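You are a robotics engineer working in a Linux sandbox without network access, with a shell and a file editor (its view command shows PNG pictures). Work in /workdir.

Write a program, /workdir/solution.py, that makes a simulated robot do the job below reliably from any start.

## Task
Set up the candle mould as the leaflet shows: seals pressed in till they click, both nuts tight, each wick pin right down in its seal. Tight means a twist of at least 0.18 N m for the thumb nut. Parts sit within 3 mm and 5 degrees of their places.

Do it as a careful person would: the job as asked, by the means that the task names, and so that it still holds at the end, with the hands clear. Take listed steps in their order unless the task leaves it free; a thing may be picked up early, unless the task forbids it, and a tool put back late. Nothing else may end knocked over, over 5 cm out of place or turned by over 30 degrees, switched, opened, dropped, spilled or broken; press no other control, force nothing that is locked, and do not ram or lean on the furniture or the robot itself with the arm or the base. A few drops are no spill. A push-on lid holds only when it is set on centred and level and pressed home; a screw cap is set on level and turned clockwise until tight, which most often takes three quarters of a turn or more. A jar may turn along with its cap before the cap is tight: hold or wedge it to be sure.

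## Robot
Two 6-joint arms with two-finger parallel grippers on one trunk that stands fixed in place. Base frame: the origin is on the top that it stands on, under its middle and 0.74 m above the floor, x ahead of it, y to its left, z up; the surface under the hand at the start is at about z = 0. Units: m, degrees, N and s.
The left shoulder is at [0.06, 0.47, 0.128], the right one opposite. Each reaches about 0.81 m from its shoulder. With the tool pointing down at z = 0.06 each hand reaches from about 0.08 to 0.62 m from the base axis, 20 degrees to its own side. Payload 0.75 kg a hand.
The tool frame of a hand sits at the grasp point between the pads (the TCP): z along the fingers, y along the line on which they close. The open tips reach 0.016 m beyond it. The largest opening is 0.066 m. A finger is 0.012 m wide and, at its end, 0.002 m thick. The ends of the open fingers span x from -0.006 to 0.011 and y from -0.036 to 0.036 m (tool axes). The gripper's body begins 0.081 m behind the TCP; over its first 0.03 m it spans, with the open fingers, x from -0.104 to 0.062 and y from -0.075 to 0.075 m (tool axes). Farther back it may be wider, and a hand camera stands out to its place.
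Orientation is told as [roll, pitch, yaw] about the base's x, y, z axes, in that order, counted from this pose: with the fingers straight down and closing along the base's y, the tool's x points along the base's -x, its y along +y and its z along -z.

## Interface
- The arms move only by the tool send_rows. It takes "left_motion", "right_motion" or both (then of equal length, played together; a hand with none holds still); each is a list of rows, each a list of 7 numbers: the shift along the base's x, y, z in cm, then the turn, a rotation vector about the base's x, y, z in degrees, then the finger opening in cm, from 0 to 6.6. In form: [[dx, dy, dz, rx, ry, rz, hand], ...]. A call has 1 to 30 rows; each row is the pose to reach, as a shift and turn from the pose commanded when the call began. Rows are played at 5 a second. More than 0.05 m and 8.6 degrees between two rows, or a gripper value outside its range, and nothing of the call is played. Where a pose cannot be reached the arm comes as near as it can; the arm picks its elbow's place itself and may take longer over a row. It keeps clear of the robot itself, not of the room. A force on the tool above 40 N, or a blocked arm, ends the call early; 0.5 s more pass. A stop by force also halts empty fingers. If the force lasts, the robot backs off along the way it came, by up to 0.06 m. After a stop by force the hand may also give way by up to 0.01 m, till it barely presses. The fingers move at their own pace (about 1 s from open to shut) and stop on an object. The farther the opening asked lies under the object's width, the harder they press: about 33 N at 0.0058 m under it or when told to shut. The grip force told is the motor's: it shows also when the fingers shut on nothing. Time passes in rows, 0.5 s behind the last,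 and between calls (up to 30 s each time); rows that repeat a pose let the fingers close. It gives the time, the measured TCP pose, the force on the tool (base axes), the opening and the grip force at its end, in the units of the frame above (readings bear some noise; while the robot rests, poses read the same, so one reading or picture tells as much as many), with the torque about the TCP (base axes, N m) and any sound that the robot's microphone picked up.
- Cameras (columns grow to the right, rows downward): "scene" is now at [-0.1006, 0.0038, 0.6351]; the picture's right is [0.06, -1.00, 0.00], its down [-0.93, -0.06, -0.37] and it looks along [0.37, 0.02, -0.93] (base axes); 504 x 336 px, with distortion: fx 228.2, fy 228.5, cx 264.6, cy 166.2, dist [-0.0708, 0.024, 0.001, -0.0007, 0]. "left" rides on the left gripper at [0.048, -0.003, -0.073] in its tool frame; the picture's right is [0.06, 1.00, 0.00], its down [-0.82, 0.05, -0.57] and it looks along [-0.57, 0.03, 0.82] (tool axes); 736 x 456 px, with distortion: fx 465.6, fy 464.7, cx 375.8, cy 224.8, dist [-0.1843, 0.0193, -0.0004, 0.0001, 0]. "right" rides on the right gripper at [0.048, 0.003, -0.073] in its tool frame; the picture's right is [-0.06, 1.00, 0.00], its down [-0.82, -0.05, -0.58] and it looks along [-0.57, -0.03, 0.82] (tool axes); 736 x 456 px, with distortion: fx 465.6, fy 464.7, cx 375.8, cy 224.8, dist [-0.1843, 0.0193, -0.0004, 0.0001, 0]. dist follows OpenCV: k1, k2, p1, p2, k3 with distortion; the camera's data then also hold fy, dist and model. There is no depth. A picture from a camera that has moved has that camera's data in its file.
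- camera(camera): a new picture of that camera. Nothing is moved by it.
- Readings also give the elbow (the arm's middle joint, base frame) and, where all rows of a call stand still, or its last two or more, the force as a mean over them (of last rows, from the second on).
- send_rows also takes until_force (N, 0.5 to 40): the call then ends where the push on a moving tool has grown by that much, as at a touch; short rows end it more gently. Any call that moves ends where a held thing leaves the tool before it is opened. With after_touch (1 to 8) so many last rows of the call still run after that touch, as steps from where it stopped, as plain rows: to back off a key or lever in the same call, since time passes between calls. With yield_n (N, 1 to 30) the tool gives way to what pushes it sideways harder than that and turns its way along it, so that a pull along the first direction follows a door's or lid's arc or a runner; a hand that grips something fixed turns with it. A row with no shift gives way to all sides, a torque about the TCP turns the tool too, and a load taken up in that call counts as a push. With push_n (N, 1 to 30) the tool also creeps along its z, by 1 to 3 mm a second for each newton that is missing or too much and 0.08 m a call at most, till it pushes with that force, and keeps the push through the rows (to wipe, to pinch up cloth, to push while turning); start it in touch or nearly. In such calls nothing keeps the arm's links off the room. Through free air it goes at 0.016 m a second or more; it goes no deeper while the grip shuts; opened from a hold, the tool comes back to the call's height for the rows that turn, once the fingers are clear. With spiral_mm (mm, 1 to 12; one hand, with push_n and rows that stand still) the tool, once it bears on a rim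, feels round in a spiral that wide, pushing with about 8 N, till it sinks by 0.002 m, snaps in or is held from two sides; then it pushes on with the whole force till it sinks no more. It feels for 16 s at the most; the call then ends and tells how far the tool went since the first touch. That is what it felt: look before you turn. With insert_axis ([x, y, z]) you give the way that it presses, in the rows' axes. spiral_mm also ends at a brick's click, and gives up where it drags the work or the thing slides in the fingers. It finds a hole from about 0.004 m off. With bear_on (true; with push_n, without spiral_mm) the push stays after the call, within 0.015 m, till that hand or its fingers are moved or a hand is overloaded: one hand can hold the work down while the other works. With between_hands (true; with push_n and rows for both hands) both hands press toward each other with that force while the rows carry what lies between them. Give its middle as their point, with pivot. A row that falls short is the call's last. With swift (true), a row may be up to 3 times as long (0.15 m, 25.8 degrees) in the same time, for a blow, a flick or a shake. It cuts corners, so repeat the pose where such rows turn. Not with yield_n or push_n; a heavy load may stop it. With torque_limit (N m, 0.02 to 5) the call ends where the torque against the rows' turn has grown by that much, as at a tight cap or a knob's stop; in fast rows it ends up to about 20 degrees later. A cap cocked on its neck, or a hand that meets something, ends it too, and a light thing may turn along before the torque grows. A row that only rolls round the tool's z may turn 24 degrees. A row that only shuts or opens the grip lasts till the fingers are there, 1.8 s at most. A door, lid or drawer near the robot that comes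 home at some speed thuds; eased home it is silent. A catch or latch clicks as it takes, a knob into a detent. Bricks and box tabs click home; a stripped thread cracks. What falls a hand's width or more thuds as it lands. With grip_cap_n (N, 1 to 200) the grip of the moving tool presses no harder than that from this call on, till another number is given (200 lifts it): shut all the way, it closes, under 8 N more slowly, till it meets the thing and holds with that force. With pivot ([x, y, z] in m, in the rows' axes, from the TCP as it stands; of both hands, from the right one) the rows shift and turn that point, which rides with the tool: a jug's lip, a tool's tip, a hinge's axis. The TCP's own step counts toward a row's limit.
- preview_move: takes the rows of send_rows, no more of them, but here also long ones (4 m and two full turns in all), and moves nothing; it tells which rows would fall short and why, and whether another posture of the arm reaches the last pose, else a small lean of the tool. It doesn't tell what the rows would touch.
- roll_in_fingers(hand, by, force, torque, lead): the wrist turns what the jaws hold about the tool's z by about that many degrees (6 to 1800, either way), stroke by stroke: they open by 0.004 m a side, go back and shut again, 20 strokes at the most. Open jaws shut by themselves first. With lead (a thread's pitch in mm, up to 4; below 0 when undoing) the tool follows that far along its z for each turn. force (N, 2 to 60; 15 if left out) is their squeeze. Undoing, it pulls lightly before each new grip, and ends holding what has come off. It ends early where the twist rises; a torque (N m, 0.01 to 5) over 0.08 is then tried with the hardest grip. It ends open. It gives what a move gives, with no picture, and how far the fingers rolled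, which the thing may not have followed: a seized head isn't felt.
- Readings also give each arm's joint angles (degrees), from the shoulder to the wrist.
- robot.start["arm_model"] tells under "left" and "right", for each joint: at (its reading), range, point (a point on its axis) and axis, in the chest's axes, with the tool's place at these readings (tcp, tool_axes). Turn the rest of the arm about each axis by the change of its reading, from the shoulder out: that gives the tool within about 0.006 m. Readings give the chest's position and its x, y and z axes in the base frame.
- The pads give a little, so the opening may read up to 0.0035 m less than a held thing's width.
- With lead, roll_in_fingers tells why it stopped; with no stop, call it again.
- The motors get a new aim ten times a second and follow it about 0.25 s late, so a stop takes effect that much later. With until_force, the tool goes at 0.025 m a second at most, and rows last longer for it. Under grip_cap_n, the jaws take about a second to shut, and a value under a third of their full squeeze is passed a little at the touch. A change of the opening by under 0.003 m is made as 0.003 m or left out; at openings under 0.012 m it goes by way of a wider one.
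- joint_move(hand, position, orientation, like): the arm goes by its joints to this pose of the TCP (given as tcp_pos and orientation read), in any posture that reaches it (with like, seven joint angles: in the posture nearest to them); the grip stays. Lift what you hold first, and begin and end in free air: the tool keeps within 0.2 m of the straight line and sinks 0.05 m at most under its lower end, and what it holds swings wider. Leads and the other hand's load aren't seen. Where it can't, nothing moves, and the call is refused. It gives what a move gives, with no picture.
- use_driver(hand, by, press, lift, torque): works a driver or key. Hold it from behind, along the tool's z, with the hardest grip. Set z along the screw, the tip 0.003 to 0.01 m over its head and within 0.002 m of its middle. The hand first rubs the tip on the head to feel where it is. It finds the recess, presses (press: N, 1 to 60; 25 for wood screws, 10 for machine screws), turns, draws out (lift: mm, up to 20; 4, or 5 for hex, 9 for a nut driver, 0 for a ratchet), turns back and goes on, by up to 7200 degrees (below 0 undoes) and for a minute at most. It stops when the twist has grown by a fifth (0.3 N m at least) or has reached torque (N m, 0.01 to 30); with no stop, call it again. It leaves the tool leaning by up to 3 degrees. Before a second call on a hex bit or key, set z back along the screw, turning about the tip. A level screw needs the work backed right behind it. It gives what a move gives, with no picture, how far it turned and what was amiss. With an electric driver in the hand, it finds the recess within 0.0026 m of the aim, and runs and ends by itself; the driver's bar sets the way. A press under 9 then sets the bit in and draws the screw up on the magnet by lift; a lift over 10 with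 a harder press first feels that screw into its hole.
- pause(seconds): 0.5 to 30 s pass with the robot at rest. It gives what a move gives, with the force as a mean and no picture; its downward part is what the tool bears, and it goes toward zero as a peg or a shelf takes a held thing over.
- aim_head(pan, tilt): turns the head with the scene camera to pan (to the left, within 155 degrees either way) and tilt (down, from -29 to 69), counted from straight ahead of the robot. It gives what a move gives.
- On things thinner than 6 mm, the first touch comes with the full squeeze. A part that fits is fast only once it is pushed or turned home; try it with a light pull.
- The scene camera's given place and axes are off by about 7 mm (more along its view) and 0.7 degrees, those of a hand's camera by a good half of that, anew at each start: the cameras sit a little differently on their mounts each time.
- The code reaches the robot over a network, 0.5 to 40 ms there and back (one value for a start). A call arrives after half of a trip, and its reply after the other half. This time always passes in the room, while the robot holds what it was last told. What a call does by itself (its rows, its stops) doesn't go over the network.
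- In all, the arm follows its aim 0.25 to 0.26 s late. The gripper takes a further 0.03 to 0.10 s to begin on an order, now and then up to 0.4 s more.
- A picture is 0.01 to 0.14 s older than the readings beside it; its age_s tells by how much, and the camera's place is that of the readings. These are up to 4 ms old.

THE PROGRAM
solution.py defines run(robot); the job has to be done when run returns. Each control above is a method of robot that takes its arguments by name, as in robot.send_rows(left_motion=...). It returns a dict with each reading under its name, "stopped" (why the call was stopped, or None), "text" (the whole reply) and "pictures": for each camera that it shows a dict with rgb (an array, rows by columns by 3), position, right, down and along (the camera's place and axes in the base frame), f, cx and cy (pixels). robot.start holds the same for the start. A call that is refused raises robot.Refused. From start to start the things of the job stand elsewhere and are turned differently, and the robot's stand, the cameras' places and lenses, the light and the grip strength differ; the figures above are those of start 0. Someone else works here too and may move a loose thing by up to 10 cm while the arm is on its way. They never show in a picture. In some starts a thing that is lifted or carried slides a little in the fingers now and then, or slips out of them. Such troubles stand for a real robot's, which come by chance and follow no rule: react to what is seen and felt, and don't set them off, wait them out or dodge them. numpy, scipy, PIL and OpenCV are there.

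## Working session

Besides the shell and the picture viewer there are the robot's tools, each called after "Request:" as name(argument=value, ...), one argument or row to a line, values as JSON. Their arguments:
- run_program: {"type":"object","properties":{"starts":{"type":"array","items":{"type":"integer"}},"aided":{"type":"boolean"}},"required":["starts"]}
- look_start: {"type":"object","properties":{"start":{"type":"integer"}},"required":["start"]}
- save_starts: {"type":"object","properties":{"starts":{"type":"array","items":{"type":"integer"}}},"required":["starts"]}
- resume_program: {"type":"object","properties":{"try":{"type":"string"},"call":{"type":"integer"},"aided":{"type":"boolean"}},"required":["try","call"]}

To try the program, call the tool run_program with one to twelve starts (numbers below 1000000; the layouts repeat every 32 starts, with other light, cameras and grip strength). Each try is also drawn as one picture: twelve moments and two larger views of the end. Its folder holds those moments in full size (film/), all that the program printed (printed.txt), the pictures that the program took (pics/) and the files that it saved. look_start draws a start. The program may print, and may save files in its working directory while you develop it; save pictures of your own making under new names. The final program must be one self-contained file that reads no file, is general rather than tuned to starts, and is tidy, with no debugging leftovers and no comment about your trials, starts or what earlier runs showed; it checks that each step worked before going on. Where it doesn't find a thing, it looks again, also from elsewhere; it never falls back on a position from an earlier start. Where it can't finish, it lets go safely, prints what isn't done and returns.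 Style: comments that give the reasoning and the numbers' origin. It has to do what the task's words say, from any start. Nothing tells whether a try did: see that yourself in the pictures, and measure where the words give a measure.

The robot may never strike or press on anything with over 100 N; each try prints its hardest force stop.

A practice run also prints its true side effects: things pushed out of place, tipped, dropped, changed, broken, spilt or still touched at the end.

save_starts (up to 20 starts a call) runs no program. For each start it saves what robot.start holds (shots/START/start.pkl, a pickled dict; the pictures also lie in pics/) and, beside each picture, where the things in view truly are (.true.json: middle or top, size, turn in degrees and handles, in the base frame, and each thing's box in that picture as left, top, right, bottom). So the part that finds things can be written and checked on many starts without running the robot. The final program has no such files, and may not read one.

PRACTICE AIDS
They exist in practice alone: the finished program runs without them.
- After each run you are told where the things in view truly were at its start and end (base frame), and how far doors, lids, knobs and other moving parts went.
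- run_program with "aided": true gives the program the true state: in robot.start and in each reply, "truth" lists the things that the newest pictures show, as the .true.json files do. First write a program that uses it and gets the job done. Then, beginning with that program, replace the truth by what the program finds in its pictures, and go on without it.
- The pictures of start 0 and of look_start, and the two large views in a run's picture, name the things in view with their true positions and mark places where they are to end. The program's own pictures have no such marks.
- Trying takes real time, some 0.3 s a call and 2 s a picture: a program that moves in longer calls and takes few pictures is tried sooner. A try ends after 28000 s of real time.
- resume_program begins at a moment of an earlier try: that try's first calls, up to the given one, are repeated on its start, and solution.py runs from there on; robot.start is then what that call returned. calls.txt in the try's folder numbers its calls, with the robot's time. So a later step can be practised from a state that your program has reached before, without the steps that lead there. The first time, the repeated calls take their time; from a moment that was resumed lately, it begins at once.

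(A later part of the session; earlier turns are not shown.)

```bash
cd /workdir && cat src/m5_see.py
```

```text
# ---------------------------------------------------------------------------
# Pictures
# ---------------------------------------------------------------------------

def ramp(x, a, b):
    return np.clip((x - a) / (b - a), 0, 1)


def colour_cues(image):
    """Maps from 0 to 255 of how red, green, ... each pixel is. Hues are log ratios of the
    channels, which shading leaves alone, and the wooden top sets the white balance."""
    red, green, blue = cv2.split(np.log(image + 5))
    warm, cool = red - green, blue - green
    wood = ((warm > 0.1) & (warm < 0.6) & (cool < -0.25) & (cool > -0.9) & (green > 4))[::4, ::4]
    if wood.mean() > 0.1:
        warm += 0.26 - np.median(warm[::4, ::4][wood])
        cool -= 0.39 + np.median(cool[::4, ::4][wood])
    cues = {"red": ramp(warm, 0.45, 0.75),
            "green": ramp(warm, 0.08, -0.06) * ramp(cool, 0.25, 0.12),
            "blue": ramp(cool, -0.05, 0.2) * ramp(warm, 0, -0.12),
            "yellow": ramp(cool, -0.58, -0.85) * ramp(warm, 0.75, 0.55),
            "white": ramp(cool, -0.32, -0.2) * ramp(warm, -0.05, 0.03) * ramp(green, 4, 4.4),
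            "dark": ramp((red + green + blue) / 3, 5.6, 1.6)}
    return {name: np.uint8(cue * 255) for name, cue in cues.items()}


class View:
    """A picture with the camera's pose; `depth` tells where the robot itself is in the way."""

    def __init__(self, picture, at, slack=5 * MM):
        """slack is how far off its place the view may show a thing."""
        self.pose, self.slack, self.dist = at, slack, picture["dist"]
        self.rgb = picture["rgb"]  # DEV
        self.focal = np.array([picture["f"], picture["fy"]])
        self.centre = np.array([picture["cx"], picture["cy"]])
        image = cv2.GaussianBlur(np.float32(picture["rgb"]), (0, 0), 0.8)
        self.size = np.array(image.shape[1::-1])
        self.depth = np.full(image.shape[:2], 255, np.uint8)       # centimetres
        self.cues = {**colour_cues(image), "any": image}

    def depths(self, P):
        return (P - self.pose[:3, 3]) @ self.pose[:3, 2]

    def sharpness(self, P):
        """How much the view counts at these points: fully from 1.2 pixels a millimetre on, and
        less where it grazes the table."""
        ray = self.pose[:3, 3] - P
        distance = np.linalg.norm(ray, axis=-1)
        return np.float32(np.minimum(self.focal[0] / 1200 / distance, 1) * ramp(ray[..., 2] / distance, 0.1, 0.8))

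    def project(self, P):
        L = apply(inverse(self.pose), P)
        z = np.maximum(L[..., 2], 1e-4)
        x, y = L[..., 0] / z, L[..., 1] / z
        k1, k2, p1, p2, _ = self.dist
        r = np.minimum(x * x + y * y, 2)          # the lens model holds no farther out
        g = 1 + k1 * r + k2 * r * r
        return np.stack([x * g + 2 * p1 * x * y + p2 * (r + 2 * x * x),
                         y * g + 2 * p2 * x * y + p1 * (r + 2 * y * y)], -1) * self.focal + self.centre

    @staticmethod
    def sample(image, uv, how=cv2.INTER_LINEAR):
        """uv has the shape (rows, columns, 2)."""
        return np.float32(cv2.remap(image, np.float32(uv), None, how, borderMode=cv2.BORDER_REPLICATE))

    def block(self, polygon, depth=0.0, grow=0):
        layer = np.full_like(self.depth, 255)
        corners, level = np.int32(np.clip(polygon, -9000, 9000)), int(depth * 100)
        cv2.fillPoly(layer, [corners], level)
        cv2.polylines(layer, [corners], True, level, 2 * grow + 1)
        np.minimum(self.depth, layer, out=self.depth)

    def block_balls(self, balls):
        depths = self.depths(balls[:, :3])
        for k in np.argsort(-depths):
            uv = self.project(balls[k, :3])
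            if depths[k] > 0.05 and np.abs(uv - self.centre).max() < 600:
                radius = int(self.focal[0] * balls[k, 3] / depths[k]) + 1
                cv2.circle(self.depth, np.int32(uv).tolist(), radius, int(depths[k] * 100), -1)

    def shows(self, P, others=(), grow=1.5 * MM):
        """Which points are in the picture and hidden neither by the robot nor by other parts."""
        uv, z = self.project(P), self.depths(P)
        seen = (z > 0.03) & ((uv > 4) & (uv < self.size - 5)).all(1)
        column, row = np.int32(uv[seen]).T
        seen[seen] = self.depth[row, column] > 100 * z[seen]
        for part in others:
            back = inverse(part.pose)
            for solid in part.solids:
                seen[seen] = ~solid.hides(apply(back, P[seen]), apply(back, self.pose[:3, 3]), grow)
        return seen

    def contrast(self, cue, inner, outer):
        """From 0 to 1: how much stronger the cue is at the inner pixels than at the outer."""
        image = self.cues["dark" if cue == "shade" else cue]
        a, b = self.sample(image, inner), self.sample(image, outer)
        if cue == "any":
            return np.minimum(10 * np.abs(a - b).sum(-1) / ((a + b).sum(-1) + 30), 1)
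        return np.clip((a - b) / {"dark": 25, "shade": 8}.get(cue, 150), 0, 1)


# ---------------------------------------------------------------------------
# The edges by which a part is known. An edge is a cue and an array of rows: a point, the
# edge's direction there, and a point on the side where the cue is strong.
# ---------------------------------------------------------------------------

UP = np.array([0, 0, 1.0])


def edge_rows(P, direction, inner):
    return np.hstack(np.broadcast_arrays(P, direction, inner))


def circle(r, z, x=0.0, outside=False):
    P, out = Cylinder(r, z, z, x).loop()
    return edge_rows(P + z * UP, np.cross(UP, out), P + z * UP + out * (MM if outside else -MM))


def flanks(rod, eye):
    """The two straight sides of a cylinder's outline."""
    d = eye[:2] - (rod.x, 0)
    half = np.arccos(min(rod.r / norm(d), 1))
    z = np.linspace(rod.z0 + MM, rod.z1 - MM, min(int((rod.z1 - rod.z0) / (2.5 * MM)), 16))
    axis = np.outer(z, UP) + (rod.x, 0, 0)
    return np.vstack([edge_rows(axis + about_z(np.arctan2(d[1], d[0]) + a)[:, 0] * rod.r, UP, axis)
                      for a in (half, -half)])


def outline(solid, eye):
    """Where a solid's silhouette runs: between a face that is seen and one that is not."""
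    P, out = solid.loop()
    facing = ((eye - P) * out).sum(1) > 0
    inner = P.mean(0) + UP * (solid.z0 + solid.z1) / 2
    rows = [edge_rows(P + z * UP, np.cross(UP, out), inner)[facing != seen]
            for z, seen in ((solid.z1, eye[2] > solid.z1), (solid.z0, eye[2] < solid.z0))]
    return np.vstack(rows + ([flanks(solid, eye)] if isinstance(solid, Cylinder) else []))


def bore(r, z0, z1, x, eye):
    """The outline of what is seen through a hole in a plate: each rim where the sight line
    passes inside the other."""
    rows = []
    for z, other in ((z0, z1), (z1, z0)):
        rim = circle(r, z, x, outside=True)
        through = rim[:, :2] + (eye[:2] - rim[:, :2]) * (other - z) / (eye[2] - z)
        rows.append(rim[np.linalg.norm(through - (x, 0), axis=1) < r])
    return np.vstack(rows)


def clear_of(rows, solids, eye, beyond=0.0, grow=0.5 * MM):
    """The rows whose sight lines, drawn on `beyond` the edge, meet none of the solids."""
    for solid in solids:
        rows = rows[~solid.hides(rows[:, :3] + beyond * (rows[:, :3] - eye), eye, grow)]
    return rows


def joint_outline(solids, eye):
    """The silhouette of several solids together."""
    return np.vstack([clear_of(outline(s, eye), [o for o in solids if o is not s], eye, 1, 0) for s in solids])


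def edges_of(part, eye):
    """The edges that an eye, given in the part's frame, sees of it. The sizes are those of the
    edges as they show, bevels included, fitted to pictures from all sides."""
    above = bool(eye[2] > part.height)
    if part.kind == "base":
        slab, *posts = part.solids
        sockets = np.vstack([circle(r + 1.8 * MM, BASE_TOP, x) for r, x in zip(TUBE_R, SOCKET_X)])
        return [("green", clear_of(outline(slab, eye), posts, eye, 1, 1.5 * MM)),
                ("shade", clear_of(sockets, posts, eye, 0, 1.5 * MM)),
                ("any", np.vstack([flanks(Cylinder(POST_R, 0.03, 0.149, post.x), eye) for post in posts]))]
    if part.kind == "seal":
        flange, plug = Cylinder(part.r + 0.8 * MM, 0, 15.5 * MM), Cylinder(part.r - 2.7 * MM, 15.5 * MM, 24.5 * MM)
        return [("red", joint_outline([flange, plug], eye))] + above * [("dark", circle(1.65 * MM, 18.15 * MM))]
    if part.kind == "tube":
        # Polished steel mirrors its surroundings: only the rim stands out, and the inside is
        # dark only while the lower end is shut.
        # From farther than 0.2 m the rim's outer edge blurs into the inner.
        rim = [("any" if part.held else "dark", circle(part.r - 2 * MM, part.height))]
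        rim += (norm(eye - part.height * UP) < 0.2) * [("any", circle(part.r, part.height))]
        return above * rim + part.held * [("any", outline(part.solids[0], eye)[::2])]
    if part.kind == "pan":
        walls = [Box((-111, 111), y, (0, 22)) for y in ((-29, -26), (26, 29))]
        walls += [Box(x, (-29, 29), (0, 22)) for x in ((-111, -84), (84, 111))]
        holes = np.vstack([bore(r - 2.33 * MM, 4 * MM, 7.8 * MM, x, eye) for r, x in zip(TUBE_R, SOCKET_X)])
        return [("blue", outline(Box((-111, 111), (-28.85, 28.85), (0, 21)), eye)),
                ("any", clear_of(holes, walls, eye)[::1 + 3 * part.placed])]
    if part.kind == "bridge":
        holes = [circle(1.9 * MM, 12.8 * MM, x) for x in SOCKET_X]
        holes += [circle(4.3 * MM, 14 * MM, x) for x in (-POST_X, POST_X) if not part.placed]
        return [("yellow", outline(part.solids[0], eye))] + above * [("dark", np.vstack(holes))]
    if part.kind == "nut":
        # The brass top may glint white, or stand against the yellow bridge.
        knurl = outline(Cylinder(13.3 * MM, 5.5 * MM, part.height), eye)
        return [("yellow", knurl[::2]), ("any", knurl[1::2]), ("any", circle(13.2 * MM, part.height)[::2]),
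                ("any" if part.held or part.placed else "dark", circle(4 * MM, part.height))]
    if part.kind == "pin":
        head = [Cylinder(6.75 * MM, 114 * MM, 130 * MM), Cylinder(5.1 * MM, 130 * MM, part.height)]
        shaft = flanks(Cylinder(1.5 * MM, 4 * MM, 110 * MM), eye)
        return [("dark", joint_outline(head, eye))] + part.held * [("any", clear_of(shaft, head, eye))]
    t = np.linspace(0, 1, 24)[:, None]
    corners = np.array([(-0.21, 0, 0.15), (-0.21, 0, 0), (0.21, 0, 0), (0.21, 0, 0.15)])
    return [("white", np.vstack([edge_rows(a + t * (b - a), b - a, (0, 0, 0.1)) for a, b in zip(corners, corners[1:])]))]


def carried(rows, M):
    return np.hstack([apply(M, rows[:, :3]), rows[:, 3:6] @ M[:3, :3].T, apply(M, rows[:, 6:])])


def edges_in(view, parts, others):
    """The edges of some parts that the view shows, in the base frame, and what share they are
    of those that it would show with nothing in the way."""
    found, total = [], 1e-9
    for part in parts:
        rest = [p for p in others if p is not part]
        for cue, rows in edges_of(part, apply(inverse(part.pose), view.pose[:3, 3])):
            total += len(rows)
            rows = carried(rows, part.pose @ np.diag([1, part.squash, 1, 1]))
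            rows = rows[view.shows(rows[:, :3], rest)]
            if len(rows):
                found.append((cue, rows))
    return found, sum(len(rows) for _, rows in found) / total


# ---------------------------------------------------------------------------
# Fitting edges to a picture
# ---------------------------------------------------------------------------

class Fit:
    """Moves edges as one body till they lie on the picture's. The motion is a twist in `frame`:
    first searched for over +-spread, then refined under a prior of +-sigma. Afterwards `motion`
    is that motion in the base frame, `support` the share of the edges that the picture bears
    out (`supports` edge by edge) and `information` the inverse covariance of the twist."""

    def __init__(self, view, edges, frame, sigma, spread, reaches=(4, 3, 2, 2)):
        self.view, self.frame, self.count = view, frame, sum(len(rows) for _, rows in edges)
        self.x, self.support, self.information = np.zeros(6), 0.0, np.zeros((6, 6))
        self.supports = []
        if self.count >= 8:
            self.rows = carried(np.vstack([rows for _, rows in edges]), inverse(frame))
            ends = np.cumsum([0] + [len(rows) for _, rows in edges])
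            self.groups = [(cue, slice(a, b)) for (cue, _), a, b in zip(edges, ends, ends[1:])]
            self.search(np.array(spread, float))
            for reach in reaches:
                self.refine(np.array(sigma), reach)
            uv, normal, _ = self.lay()
            borne = self.contrast(uv[:, None], normal[:, None], 1.8)[:, 0] * self.snug
            self.support, self.supports = borne.mean(), [borne[rows].mean() for _, rows in self.groups]
        self.motion = frame @ twist(self.x) @ inverse(frame)

    def lay(self):
        """The edge points' pixels, their outward normals, and pixel motion per unit of twist."""
        at = lambda P, x: self.view.project(apply(self.frame @ twist(x), P))
        P = self.rows[:, :3]
        uv = at(P, self.x)
        along = at(P + 1e-5 * self.rows[:, 3:6], self.x) - uv
        normal = along[:, ::-1] * (1, -1) / (np.linalg.norm(along, axis=1, keepdims=True) + 1e-15)
        inward = at(P + 0.01 * (self.rows[:, 6:] - P), self.x) - uv
        normal *= np.where((normal * inward).sum(1) > 0, -1, 1)[:, None]
        return uv, normal, np.stack([at(P, self.x + d) - uv for d in 1e-6 * np.eye(6)], -1) / 1e-6

    def contrast(self, uv, normal, width):
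        return np.vstack([self.view.contrast(cue, uv[rows] - width * normal[rows], uv[rows] + width * normal[rows])
                          for cue, rows in self.groups])

    def search(self, spread):
        """Tries a grid of twists, as fine as 1500 tries allow, then finer ones round the best."""
        while spread.any():
            uv, normal, J = self.lay()
            pixels = spread * np.sqrt((J ** 2).sum(1).mean(0))
            width = 1.5
            while np.prod(2 * np.ceil(pixels / width) + 1) > 1500:
                width *= 1.2
            steps = np.ceil(pixels / width).astype(int)
            grid = np.array(list(itertools.product(*[np.arange(-n, n + 1) / max(n, 1) for n in steps])))
            score = self.contrast(uv[:, None] + (J @ (grid * spread).T).transpose(0, 2, 1), normal[:, None], width).mean(0)
            self.x = self.x + spread * grid[np.argmax(score - 0.01 * (grid ** 2).sum(1))]
            spread = np.minimum(1.5 * spread / np.maximum(steps, 1), 0.7 * spread) * (width > 2)

    def refine(self, sigma, reach):
        """Each point looks `reach` pixels along its normal for the steepest change of colour
        that has the right cue; the twist is then solved for with outliers weighted down."""
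        uv, normal, J = self.lay()
        J = (J * normal[:, :, None]).sum(1)
        t = np.arange(-reach - 1, reach + 1.1, 0.5)
        line = uv[:, None] + t[:, None] * normal[:, None]
        profile = sum(self.view.sample(self.view.cues["any"], line + k * normal[:, None, ::-1] * (1, -1)) for k in (-1, 0, 1)) / 3
        slope = np.linalg.norm(profile[:, 2:] - profile[:, :-2], axis=2)
        before, peak, after = slope[:, :-2], slope[:, 1:-1], slope[:, 2:]
        cue = 0.1 + 0.9 * self.contrast(line[:, 2:-2], normal[:, None], 1.8)
        merit = ((peak >= before) & (peak > after)) * np.sqrt(peak) * cue * np.exp(-(t[2:-2] / reach) ** 2)
        best = np.arange(len(uv)), merit.argmax(1)
        a, b, c = before[best], peak[best], after[best]
        offset = t[2:-2][best[1]] + np.clip(0.25 * (a - c) / (a - 2 * b + c - 1e-6), -0.5, 0.5)
        trust = (merit[best] > 0) * np.minimum(b / 5, 1) * np.sqrt(cue[best])
        step = np.zeros(6)
        for _ in range(4):
            w = trust / (1 + ((offset - J @ step) / (0.3 * reach)) ** 2)      # per square pixel
            self.information = J.T @ (J * w[:, None])
            step = np.linalg.solve(self.information + np.diag(sigma ** -2.0),
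                                   J.T @ (w * offset) - self.x / sigma ** 2)
        self.x = self.x + step
        # Real edges lie within half a pixel and 0.2 mm of the model's.
        play = 0.5 + 0.2 * MM * self.view.focal[0] / norm(apply(self.frame, self.rows[:, :3].mean(0)) - self.view.pose[:3, 3])
        self.snug = (merit[best] > 0) * np.exp(-0.5 * ((offset - J @ step) / play) ** 2)
        self.found, self.normal, self.w, self.left = uv + offset[:, None] * normal, normal, w, offset - J @ step  # DEV
```

```bash
cd /workdir && cat src/m6_eyes.py src/m7_search.py build.py dev/devtail.py
```

```text
# ---------------------------------------------------------------------------
# Cameras and calibration
# ---------------------------------------------------------------------------

# The hand cameras' usual places on the tool, averaged over many start readings.
MOUNT = {"left": twist(np.array([0.0481, -0.0028, -0.075, -0.4902, -0.4614, 1.4596])),
         "right": twist(np.array([0.0481, 0.0029, -0.075, -0.4691, -0.4979, 1.5744]))}
MOUNT_SIGMA = np.array([2.5 * MM, 2.5 * MM, 4.5 * MM] + [0.3 * DEG] * 3)
# Corners of the +y finger as its own camera sees them (tool frame, y from the pad): from the
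# root along the inner edge, across the tip and back along the outer edge.
FINGER_CORNERS = MM * np.array([(-21.3, 5.47, -39.88), (-1.34, -0.02, 15.67), (6.47, -0.03, 15.55),
                                (9.68, 5.08, 9.45), (19.15, 24.86, -37.28)])


def finger_corners(opening):
    return [(FINGER_CORNERS + (0, opening / 2, 0)) * (1, side, 1) for side in (1, -1)]


def finger_edges(opening):
    rows = []
    for c in finger_corners(opening):
        for a, b, t in ((c[1], c[0], np.linspace(0.06, 0.98, 24)), (c[1], c[2], np.linspace(0.15, 0.85, 8)),
                        (c[3], c[4], np.linspace(0.06, 0.98, 24))):
            rows.append(edge_rows(a + t[:, None] * (b - a), b - a, c.mean(0)))
    return np.vstack(rows)


def hide_fingers(view, tool, opening):
    for c, side in zip(finger_corners(opening), (1, -1)):
        uv = view.project(apply(tool, c))
        # Behind the outer edge the finger's carriage runs on to the picture's border.
        view.block(np.vstack([uv[:-1], uv[-1] + (0, -12), uv[-1] + (900 * side, -100), (uv[0, 0] + 900 * side, 2000),
                              uv[0] + 5 * (uv[0] - uv[1])]), grow=5)


def arm_balls(arm):
    """The arm and its gripper as overlapping balls."""
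    points, _, tool = skeleton(arm.shoulder, arm.q())
    chain = [(points[0] * (1, 1, 0.1), 0.1), (points[0], 0.06), (points[2], 0.06), (points[4], 0.045),
             (apply(tool, (-0.015, 0, -0.1)), 0.095), (tool[:3, 3], 0.04)]
    return np.vstack([np.linspace(np.r_[a, r], np.r_[b, s], 10) for (a, r), (b, s) in zip(chain, chain[1:])])


POLE = np.linspace((-0.01, 0, 0.01, 0.04), (-0.09, 0, 0.55, 0.025), 25)


class Sighting:
    """The base as fitted in one picture of a hand camera."""

    def __init__(self, arm, q_read, in_camera, information):
        self.arm, self.q_read, self.in_camera = arm, q_read, in_camera
        # What the model of the arm leaves unexplained is about 0.3 mm and 0.06 degrees.
        jitter = np.diag([0.3 * MM] * 3 + [0.06 * DEG] * 3) ** 2
        self.information = np.linalg.inv(np.linalg.inv(information + np.eye(6)) + jitter)
        self.misfit = 0.0


def carry_twist(M):
    """Turns a small twist in the frame M into one in the outer frame."""
    R = M[:3, :3]
    return np.block([[R, np.cross(M[:3, 3], R.T).T], [0 * R, R]])


def calibrate(arms, sightings, base):
    """The hands lie off their readings as if each joint had a fixed offset and each shoulder
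    sat a little askew. Finds these errors and the cameras' mounts so that all sightings show
    the base in one place, level on the top, and returns that place. The spreads of the errors
    are those seen over many calibrations."""
    offset_prior = np.diag((np.array([1, 0.5, 0.5, 2.5, 1.5, 2.5]) * DEG) ** -2)
    shoulder_prior = np.diag(np.array([5 * MM, 4 * MM, 3 * MM, 0.35 * DEG, 0.3 * DEG, 1e-5]) ** -2)
    base_prior = np.diag(np.array([0.1, 0.1, 0.2 * MM, 0.02 * DEG, 0.02 * DEG, 1]) ** -2)
    for _ in range(8):
        priors = [(base_prior, untwist(inverse(upright(*base[:2, 3], yaw_of(base))) @ base))]
        for arm in arms:
            priors += [(offset_prior, arm.offset), (shoulder_prior, untwist(inverse(arm.nominal) @ arm.shoulder)),
                       (arm.mount_information, untwist(inverse(arm.mount_by_fingers) @ arm.mount))]
        H, g = block_diag(*[W for W, _ in priors]), np.concatenate([W @ x for W, x in priors])
        for s in sightings:
            arm, q = s.arm, s.q_read + s.arm.offset
            camera = inverse(base) @ arm.tool(q) @ arm.mount
            miss = untwist(camera @ s.in_camera)
            J, first = np.zeros((6, len(g))), 6 + 18 * arms.index(arm)
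            J[:, :6] = -np.eye(6)
            J[:, first:first + 18] = np.hstack([jacobian(inverse(base) @ arm.shoulder, q, np.zeros(3)),
                                                carry_twist(inverse(base) @ arm.shoulder), carry_twist(camera)])
            s.misfit = np.sqrt(miss @ s.information @ miss / 6)
            weighted = J.T @ s.information / (1 + (s.misfit / 2) ** 2)
            H, g = H + weighted @ J, g + weighted @ miss
        step = -np.linalg.solve(H, g).reshape(-1, 6)
        base = base @ twist(step[0])
        for arm, (joints, shoulder, mount) in zip(arms, step[1:].reshape(-1, 3, 6)):
            arm.offset = arm.offset + joints
            arm.shoulder, arm.mount = arm.shoulder @ twist(shoulder), arm.mount @ twist(mount)
    return base


def fit_mount(arm, pictures):
    """Places a hand camera by the open fingers in its pictures."""
    tries = []
    for picture, opening in pictures:
        view = View(picture, MOUNT[arm.hand])
        rows = finger_edges(opening)
        tries.append(Fit(view, [("dark", rows[view.shows(rows[:, :3])])], view.pose, MOUNT_SIGMA,
                         (8 * MM, 8 * MM, 14 * MM, 0, 0, 0)))
    best = max(tries, key=lambda fit: fit.support)
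    good = best.support > 0.5
    # The fingers moving one way in the camera's frame is the camera moving the other.
    arm.mount = arm.mount_by_fingers = MOUNT[arm.hand] @ inverse(twist(best.x * good))
    arm.mount_information = best.information * good + np.diag(MOUNT_SIGMA ** -2)
    return best
# ---------------------------------------------------------------------------
# Finding things on the table
# ---------------------------------------------------------------------------

CELL = 2.5 * MM
TABLE = np.stack(np.meshgrid(np.arange(-0.12, 0.72, CELL), np.arange(-0.66, 0.66, CELL), [0.0],
                             indexing="ij"), -1)[:, :, 0]
# The cue that a thing fills its footprint with, and the height at which it does.
MARK = {"base": ("green", 14 * MM), "leaflet": ("white", 0), "seal": ("red", 15 * MM),
        "tube": ("dark", 75 * MM), "pan": ("blue", 12 * MM), "bridge": ("yellow", 10 * MM),
        "nut": ("yellow", 12 * MM), "pin": ("dark", 127 * MM)}
# How things stand, where it isn't flat on the table: the pins in their block, the leaflet leaning.
STANCE = {"pin": pose(p=(0, 0, 5 * MM)), "leaflet": pose(about_x(-30 * DEG))}


def plan_view(views, cue, height, screens):
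    """A cue from 0 to 1 on a level plane, averaged over the views; and how well each cell is seen."""
    total, weight = np.zeros((2, *TABLE.shape[:2]), np.float32)
    for view in views:
        P = TABLE + height * UP
        seen = np.float32(view.shows(P.reshape(-1, 3), screens).reshape(P.shape[:2]))
        value = view.sample(view.cues[cue], view.project(P)) / 255
        if cue == "dark":
            # Exposure differs from picture to picture, so darkness counts against the surroundings.
            around = cv2.blur(value * seen, (31, 31)) / (cv2.blur(seen, (31, 31)) + 1e-3)
            value = np.clip((value - around) / 0.12, 0, 1)
        seen *= view.sharpness(P)
        total, weight = total + seen * value, weight + seen
    return total / (weight + 1e-6), weight


def candidates(part, stance, marks, seen, area, count):
    """The poses at which the part's footprint is best filled and its surroundings empty."""
    solid = part.solids[-1 if part.kind == "pin" else 0]
    shape, yaws = apply(stance, solid.corners()), np.arange(-180, 0, 4) * DEG
    if part.kind == "leaflet":
        # Only its lower margin lies on the table, and it faces the robot.
        shape, yaws = Box((-210, 210), (0, 20), (0, 0)).corners(), np.arange(-125, -54, 3) * DEG
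    half = int(np.linalg.norm(shape[:, :2], axis=1).max() / CELL) + 5
    marks = np.where(seen > 0, marks, 0.2).astype(np.float32)
    best, best_yaw = np.full(marks.shape, -1.0), np.zeros(marks.shape)
    for yaw in [0] if part.round and tilt_of(stance) < 0.1 else yaws:
        inside = np.zeros((2 * half + 1,) * 2, np.float32)
        cells = (shape @ about_z(yaw).T)[:, 1::-1] / CELL + half
        cv2.fillConvexPoly(inside, cv2.convexHull(np.int32(cells * 16)), 1, shift=4)
        band = cv2.dilate(inside, cv2.getStructuringElement(cv2.MORPH_ELLIPSE, (7, 7))) - inside
        match = cv2.filter2D(marks, -1, inside / inside.sum() - band / band.sum())
        best, best_yaw = np.maximum(best, match), np.where(match > best, yaw, best_yaw)
    found, best = [], best * area
    for _ in range(count):
        i, j = np.unravel_index(best.argmax(), best.shape)
        if best[i, j] > 0.15:
            found.append(upright(*TABLE[i, j, :2], best_yaw[i, j]))
        cv2.circle(best, (int(j), int(i)), min(half, 14), -1, -1)
    return found


def appraise(part, at, views, others):
    """Slides the part over the table, from `at` to where the four best views show it. Returns how
    well they bear it out (0 to 1), how much they count together, and the pose."""
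    trial = copy.copy(part)
    trial.pose, others = at, [p for p in others if p is not part]
    looks = []
    for view in views:
        if view.shows(apply(at, part.corners)).any():
            edges, share = edges_in(view, [trial], others)
            looks += [(share ** 2 * float(view.sharpness(trial.middle())), view, edges)] * (share > 0.3)
    if not looks:
        return 0.0, 0.0, at
    looks = sorted(looks, key=lambda look: -look[0])[:4]
    frame = upright(*trial.middle()[:2], yaw_of(at))
    turning = 0.0 if part.round and tilt_of(at) < 0.1 else 3 * DEG
    fits = []
    for _, view, edges in looks:
        spread = np.array([view.slack, view.slack, 0, 0, 0, turning])
        fits.append(Fit(view, edges, frame, spread + 1e-5, spread))
    weight, support = np.array([look[0] for look in looks]), np.array([fit.support for fit in fits])
    x = np.average([fit.x for fit in fits], axis=0, weights=weight * support ** 4 + 1e-9)
    return weight @ support / (weight.sum() + 0.01), weight.sum(), frame @ twist(x) @ inverse(frame) @ at


def overlap(a, b):
    """Whether two parts would stand in each other."""
    def pierces(p, q):
        P = apply(inverse(q.pose) @ p.pose, p.balls[:, :3])
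        return any(solid.contains(P, -1.5 * MM).any() for solid in q.solids)
    return norm(a.middle() - b.middle()) < 10 * MM or pierces(a, b) or pierces(b, a)


def search(wanted, views, known, area, proof):
    """Gives the wanted parts, all of one kind, the poses within `area` that the views bear out
    best. A find needs views that count `proof` together. Parts that aren't found keep the
    pose None; likely places that want a closer look are returned."""
    kind = wanted[0].kind
    stance, screens = STANCE.get(kind, np.eye(4)), [p for p in known if p.kind == "leaflet"]
    marks, seen = plan_view(views, *MARK[kind], screens)
    offers, hints, known = [], [], list(known)
    for part in {part.size: part for part in wanted}.values():
        for spot in candidates(part, stance, marks, seen, area, {"tube": 10, "pin": 14, "nut": 8}.get(kind, 4)):
            # Pan and bridge look alike from either end but for their holes. The base is laid
            # out, and the leaflet faces the robot, with x to the robot's right.
            for flip in (0, np.pi) if kind in ("pan", "bridge") else (0,):
                at = spot @ pose(about_z(flip)) @ stance
                if not any(norm(other.middle()[:2] - at[:2, 3]) < 12 * MM for other in known):
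                    offers.append((*appraise(part, at, views, known), part.size))
    for support, weight, at, size in sorted(offers, key=lambda offer: -offer[0]):
        part = next((p for p in wanted if p.size == size and p.pose is None), None)
        trial = copy.copy(wanted[0] if part is None else part)
        trial.pose = at
        free = not any(overlap(trial, other) for other in known)
        NOTE("offer", kind, size, support, weight, at, free)  # DEV
        if part is not None and free and support > (0.4 + 0.25 * proof if weight > proof else 0.3):
            if weight > proof:
                part.pose = at
                known.append(part)
            else:
                hints.append(trial.middle())
    return hints
import sys,glob,re
src='\n\n'.join(open(f).read() for f in sorted(glob.glob('/workdir/src/m*.py')))
if sys.argv[1]=='final':
    src='\n'.join(l for l in src.split('\n') if not l.endswith('# DEV'))
else:
    src='import os\nos.environ["OPENBLAS_NUM_THREADS"]="1"\n'+src+'\nmain=globals().get("run")\n'+open('/workdir/dev/devtail.py').read()+''.join(open('/workdir/dev/'+f).read() for f in sys.argv[2:])
open('/workdir/solution.py','w').write(src); compile(src,'solution.py','exec'); print(len(src.split('\n')),'lines')

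# ---- development wrapper ----
import pickle, time, traceback, os
np.set_printoptions(linewidth=200,suppress=True,precision=2)
class Rec:
    def __init__(s,r): s.r=r; s.start=r.start; s.Refused=r.Refused; s.log=[('start',{},r.start,None)]; s.notes=[]; s.n=0
    def note(s,*a): s.notes.append((len(s.log)-1,)+a)
    def __getattr__(s,name):
        f=getattr(s.r,name)
        def g(**k):
            s.n+=1
            try: r=f(**k)
            except s.Refused as e: s.log.append((name,k,{'refused':str(e)},None)); print('REFUSED',name,e); raise
            s.log.append((name,k,r,None))
            odd={a:b for a,b in r.items() if not a.startswith(('left_','right_','chest','head')) and a not in('time','text','pictures','truth','taken') and 'joints allow' not in a and b is not None}
            if odd and name!='preview_move': print('  [%d] %s'%(len(s.log)-1,name),odd)
            return r
        return g
def run(robot):
    rec=Rec(robot); t=time.time()
    try: main(rec)
    except Exception: traceback.print_exc(file=__import__('sys').stdout)
    finally:
        pickle.dump(rec.log,open('log.pkl','wb')); pickle.dump(rec.notes,open('notes.pkl','wb')); print('real %.0f cpu %.0f calls %d'%(time.time()-t,time.process_time(),len(rec.log)))
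```

```bash
cd /workdir && cat dev/lib.py dev/off.py dev/c4.py dev/c5.py dev/s1.py
```

```text
import glob,sys,json,pickle
sys.path.insert(0,'/workdir')
for f in sorted(glob.glob('/workdir/src/m*.py')): exec(compile(open(f).read(),f,'exec'))
np.set_printoptions(linewidth=200,suppress=True,precision=2)
from sheet import sheet
from lib import *
import time
exec(open('/workdir/dev/aid.py').read())
TRUTH=pickle.load(open('/workdir/dev/truth.pkl','rb'))
class L: pass
def shots(run):
    """(index, camera, picture, readings, truth)"""
    log=pickle.load(open(f'/workdir/runs/{run}/log.pkl','rb')); out=[]; last=log[0][2]
    for i,e in enumerate(log):
        if 'left_tcp_pos' in e[2]: last=e[2]
        for c,p in (e[2].get('pictures') or {}).items(): out.append((i,c,p,last,e[2].get('truth')))
    return out
def mkarms():
    l=L(); A={h:Arm(l,h) for h in SHOULDER}
    for a in A.values(): a.mount=MOUNT[a.hand]; a.mount_by_fingers=a.mount
    return l,A
def mkview(l,A,c,p,r):
    l.latest=r
    if c=='scene':
        U,_,V=np.linalg.svd(np.array([p['right'],p['down'],p['along']]).T); v=View(p,pose(U@V,p['position']))
    else: v=View(p,A[c].tool()@A[c].mount)
    v.block_balls(np.vstack([POLE]+[arm_balls(a)[:10 if h==c else None] for h,a in A.items()]))
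    if c!='scene': hide_fingers(v,A[c].tool(),A[c].read('opening'))
    v.name=c; return v
def draw(v,fits,scale=1,mask=True,text=''):
    im=(255*(v.rgb[:,:,::-1]/255.)**0.75).astype(np.uint8)
    if mask: im[v.depth<255]=(im[v.depth<255]*.6+np.array([80,0,0])).astype(np.uint8)
    im=cv2.resize(im,None,fx=scale,fy=scale,interpolation=cv2.INTER_CUBIC)
    for f in fits:
        if f.count<8: continue
        uv=f.lay()[0]; w=getattr(f,'w',np.ones(len(uv)))
        for p,k in zip(uv,w):
            if abs(p).max()<3000: cv2.circle(im,tuple(int(x*16) for x in (p+.5)*scale-.5),14,(0,255,0) if k>.3 else (255,0,255),-1,cv2.LINE_AA,4)
    cv2.putText(im,text,(4,20),0,.6,(0,255,255),2); return im
def offline_calibrate(run,layout,show=None,last=999):
    S=shots(run); l,A=mkarms(); parts=parts_from_truth(TRUTH[layout]); base=[p for p in parts if p.kind=='base'][0]; true=base.pose.copy(); base.pose=shifted(true,(.005,-.004,0))
    for h,a in A.items():
        f=fit_mount(a,[(p,r[h+'_opening']) for i,c,p,r,_ in S if c==h and r[h+'_opening']>.06][:3])
        if show is not None: print(h,'fingers %.2f'%f.support,untwist(inverse(MOUNT[h])@a.mount)*[1e3,1e3,1e3,57,57,57])
    V=[]
    for i,c,p,r,_ in S:
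        if c=='scene' or i==0 or i>last: continue
        v=mkview(l,A,c,p,r); v.q=A[c].q_read(); v.i=i; v.shot=(c,p,r)
        if v.shows(apply(base.pose,base.solids[0].loop()[0])).mean()>.55: V.append(v)
    for stages in ([((.04,.04,0,0,0,12*DEG),(16,12,9)),((0,)*6,(12,8,6,4))],[((.008,.008,0,0,0,2*DEG),(9,6,4,3))],[((0,)*6,(4,3,2,2))]):
        sights=[]
        for v in V:
            a=A[v.name]; v.pose=a.tool(v.q+a.offset)@a.mount; b=Part('base',at=base.pose)
            for spread,reaches in stages:
                f=Fit(v,edges_in(v,[b],[])[0],b.pose,[.02]*3+[3*DEG]*3,spread,reaches); b.pose=f.motion@b.pose
            s=Sighting(a,v.q,inverse(v.pose)@b.pose,f.information); s.fit=f; s.shot=v.shot; s.view=v; s.seen=b.pose; sights.append(s)
        base.pose=calibrate(list(A.values()),sights,base.pose); mis=np.array([s.misfit for s in sights])
    if show is not None: show+=[draw(s.view,[s.fit],text='%d %.2f %.1f'%(s.view.i,s.fit.support,s.misfit)) for s in sights]
    return S,l,A,parts,base,true,sights,mis
from off import *
from t4 import dimfit
CAL=pickle.load(open('/workdir/dev/cal020.pkl','rb'))
def views020(s,scene=False):
    S=shots(f'020_start{s}'); l,A=mkarms(); cal,B,true=CAL[s]
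    for h,a in A.items(): a.offset,a.shoulder,a.mount=cal[h]
    G=B@inverse(true); parts=parts_from_truth(TRUTH[s])
    for p in parts: p.pose=G@p.pose
    for i,c,p,r,T in S:
        if i==0 or (c=='scene')!=scene: continue
        v=mkview(l,A,c,p,r); v.i=i; yield v,parts
def crop(v,f,part,half,text='',scale=4):
    c=np.int32(v.project(part.middle() if part.kind not in('tube','pin') else apply(part.pose,(0,0,part.height-.01)))); im=cv2.copyMakeBorder(draw(v,[f],scale,False),*[half*scale]*4,0); x,y=np.clip(c,0,v.size-1)*scale
    im=im[y:y+2*half*scale,x:x+2*half*scale].copy(); cv2.putText(im,text,(2,14),0,.5,(0,255,255),1); return im
if __name__=='__main__':
    kind=sys.argv[1]; keys=sys.argv[2].split(','); items=[]; ims=[]
    for s in CAL:
        for v,parts in views020(s):
            used=False
            for p in parts:
                if p.kind!=kind: continue
                rest=[o for o in parts if o is not p]
                if v.shows(apply(p.pose,p.corners),rest).mean()<.9 or norm(p.middle()-v.pose[:3,3])>(.34 if p.round else .45): continue
                q=Part(p.kind,p.size,p.pose); sig=[5*MM,5*MM,.5*MM,.001,.001,.03 if not p.round else 1e-4]
                f=Fit(v,edges_in(v,[q],rest)[0],q.pose,sig,(6*MM,6*MM,0,0,0,0 if p.round else 2*DEG)); q.pose=f.motion@q.pose
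                if len(ims)<48 and (len(items)%2==0): ims.append(crop(v,f,q,50 if p.round else 160,'%d/%d '%(s,v.i)+' '.join('%.2f'%x for x in f.supports)+' d%.1f'%norm(f.x[:2]/MM),2 if p.round else 1))
                v.others=(); 
                if f.support>.3 and len(items)<70: items.append((v,q,sig))
    print(len(items))
    sheet(ims,8 if ims[0].shape[0]<300 else 6,'/workdir/v/a.png')
    for k in range(4): dimfit(items,keys)
from c4 import *
CAL3,B3=pickle.load(open('/workdir/dev/cal3.pkl','rb'))
def views3(run,idx=None):
    l,A=mkarms()
    for h,a in A.items(): a.offset,a.shoulder,a.mount=CAL3[h]
    P=parts_from_truth(TRUTH[3]); G=B3@inverse([p for p in P if p.kind=='base'][0].pose)
    for i,c,p,r,T in shots(run):
        if i==0 or c=='scene' or (idx and i not in idx): continue
        v=mkview(l,A,c,p,r); v.i=i; v.arm=A[c]; v.tool=A[c].tool(); v.opening=A[c].read('opening')
        T=T if isinstance(T,list) else T['things'] if T else TRUTH[3]
        parts=parts_from_truth(T)
        for q in parts: q.pose=G@q.pose
        yield v,parts
def gather(kind,size,far,runs3=('013_start3',),cap=60,zsig=.5*MM,zmax=.02):
    items=[]; ims=[]
    gens=[views3(r) for r in runs3]+[views020(s) for s in CAL]
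    for g in gens:
        for v,parts in g:
            for p in parts:
                if p.kind!=kind or (size is not None and p.size!=size) or p.pose[2,3]>zmax: continue
                rest=[o for o in parts if o is not p]
                if v.shows(apply(p.pose,p.solids[-1].corners()),rest).mean()<.8 or norm(p.middle()-v.pose[:3,3])>far: continue
                q=Part(p.kind,p.size,p.pose); sig=[5*MM,5*MM,zsig,.001,.001,.03 if not p.round else 1e-4]
                f=Fit(v,edges_in(v,[q],rest)[0],q.pose,sig,(6*MM,6*MM,0,0,0,0 if p.round else 2*DEG)); q.pose=f.motion@q.pose
                if f.support>.3 and len(items)<cap: items.append((v,q,sig)); v.others=()
        if len(items)>=cap: break
    return items
def show(items,half,scale,n=24,cols=8):
    ims=[]
    for v,q,sig in items[::max(1,len(items)//n)][:n]:
        f=Fit(v,edges_in(v,[q],[])[0],q.pose,sig,(0,)*6); ims.append(crop(v,f,q,half,'%d '%(v.i)+' '.join('%.2f'%x for x in f.supports),scale))
    return ims
if __name__=='__main__':
    ims=[]
    for size in range(3):
        items=gather('seal',size,.42); print(len(items)); D.update(pz=25)
        for k in range(5): dimfit(items,'fr,fz,pr,pz,hz,hr'.split(','))
        ims+=show(items,60,2,14)
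    sheet(ims,7,'/workdir/v/a.png')
from c4 import *
import lib
G=sys.modules['lib'].__dict__
OFF=[]; PROOF=.5 if 'all' in sys.argv else 0
G['NOTE']=lambda *a: OFF.append(a)
def kit(): return [Part('base')],[Part('leaflet')],[Part('pan')],[Part('bridge')],[Part('seal',k) for k in range(3)],[Part('pin') for k in range(3)],[Part('tube',k) for k in range(3)],[Part('nut') for k in range(2)]
def report(group,truth):
    out=''
    for p in group:
        if p.pose is None: out+=' MISSING %s'%p.name; continue
        t=min((t for t in truth if t.name==p.name),key=lambda t:norm(t.middle()-p.middle()),default=None)
        if t is None: out+=' ?'; continue
        d=gap(t.pose,p.pose); out+=' %.1f'%norm(d[:2]/MM)+('' if p.round else '/%.1f'%(d[5]/DEG))
    good=[];bad=[];wrong=[]
    for _,kind,size,score,weight,at,free in OFF:
        ok=any(t.kind==kind and t.size==size and norm(gap(t.pose,at)[:2])<.015 and (t.round or norm(gap(t.pose,at)[3:])<.3) for t in truth)
        if ok: good.append((score,weight))
        elif weight>PROOF: (wrong if any(t.kind==kind and norm(t.middle()[:2]-at[:2,3])<.02 for t in truth) else bad).append(score*free if not any(t.kind==kind and norm(t.middle()[:2]-at[:2,3])<.02 for t in truth) else score)
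    OFF.clear()
    return '%s%s [%.2f w%.1f|%.2f %.2f]'%(group[0].kind[:3],out,min(good,default=[0])[0],min([g[1] for g in good],default=0),max(wrong,default=0),max(bad,default=0))
if __name__=='__main__':
  for s in [int(x) for x in sys.argv[2:]] or CAL:
    t0=time.time()
    V=list(views020(s)); truth=V[0][1]; V=[v for v,_ in V]
    sc=next(views020(s,True))[0]; sc.slack=12*MM
    b=[p for p in truth if p.kind=='base'][0]
    f=Fit(sc,edges_in(sc,[b],[])[0],sc.pose,np.array([.007,.007,.012]+[.7*DEG]*3),(.025,.025,0,0,0,0)); sc.pose=inverse(f.motion)@sc.pose; sc.slack=6*MM
    V={'all':V+[sc],'scene':[sc]}[sys.argv[1]]
    known=[]; line=[]
    for group in kit():
        L=apply(inverse(b.pose),TABLE); search(group,V[-1:] if group[0].kind=='leaflet' else V,known,(abs(L[...,0])<.53)&(abs(L[...,1])<.36),PROOF*(group[0].kind!='leaflet')); known+=[p for p in group if p.pose is not None]; line.append(report(group,truth))
    print(s,'  '.join(line),'%.0fs'%(time.time()-t0))
```

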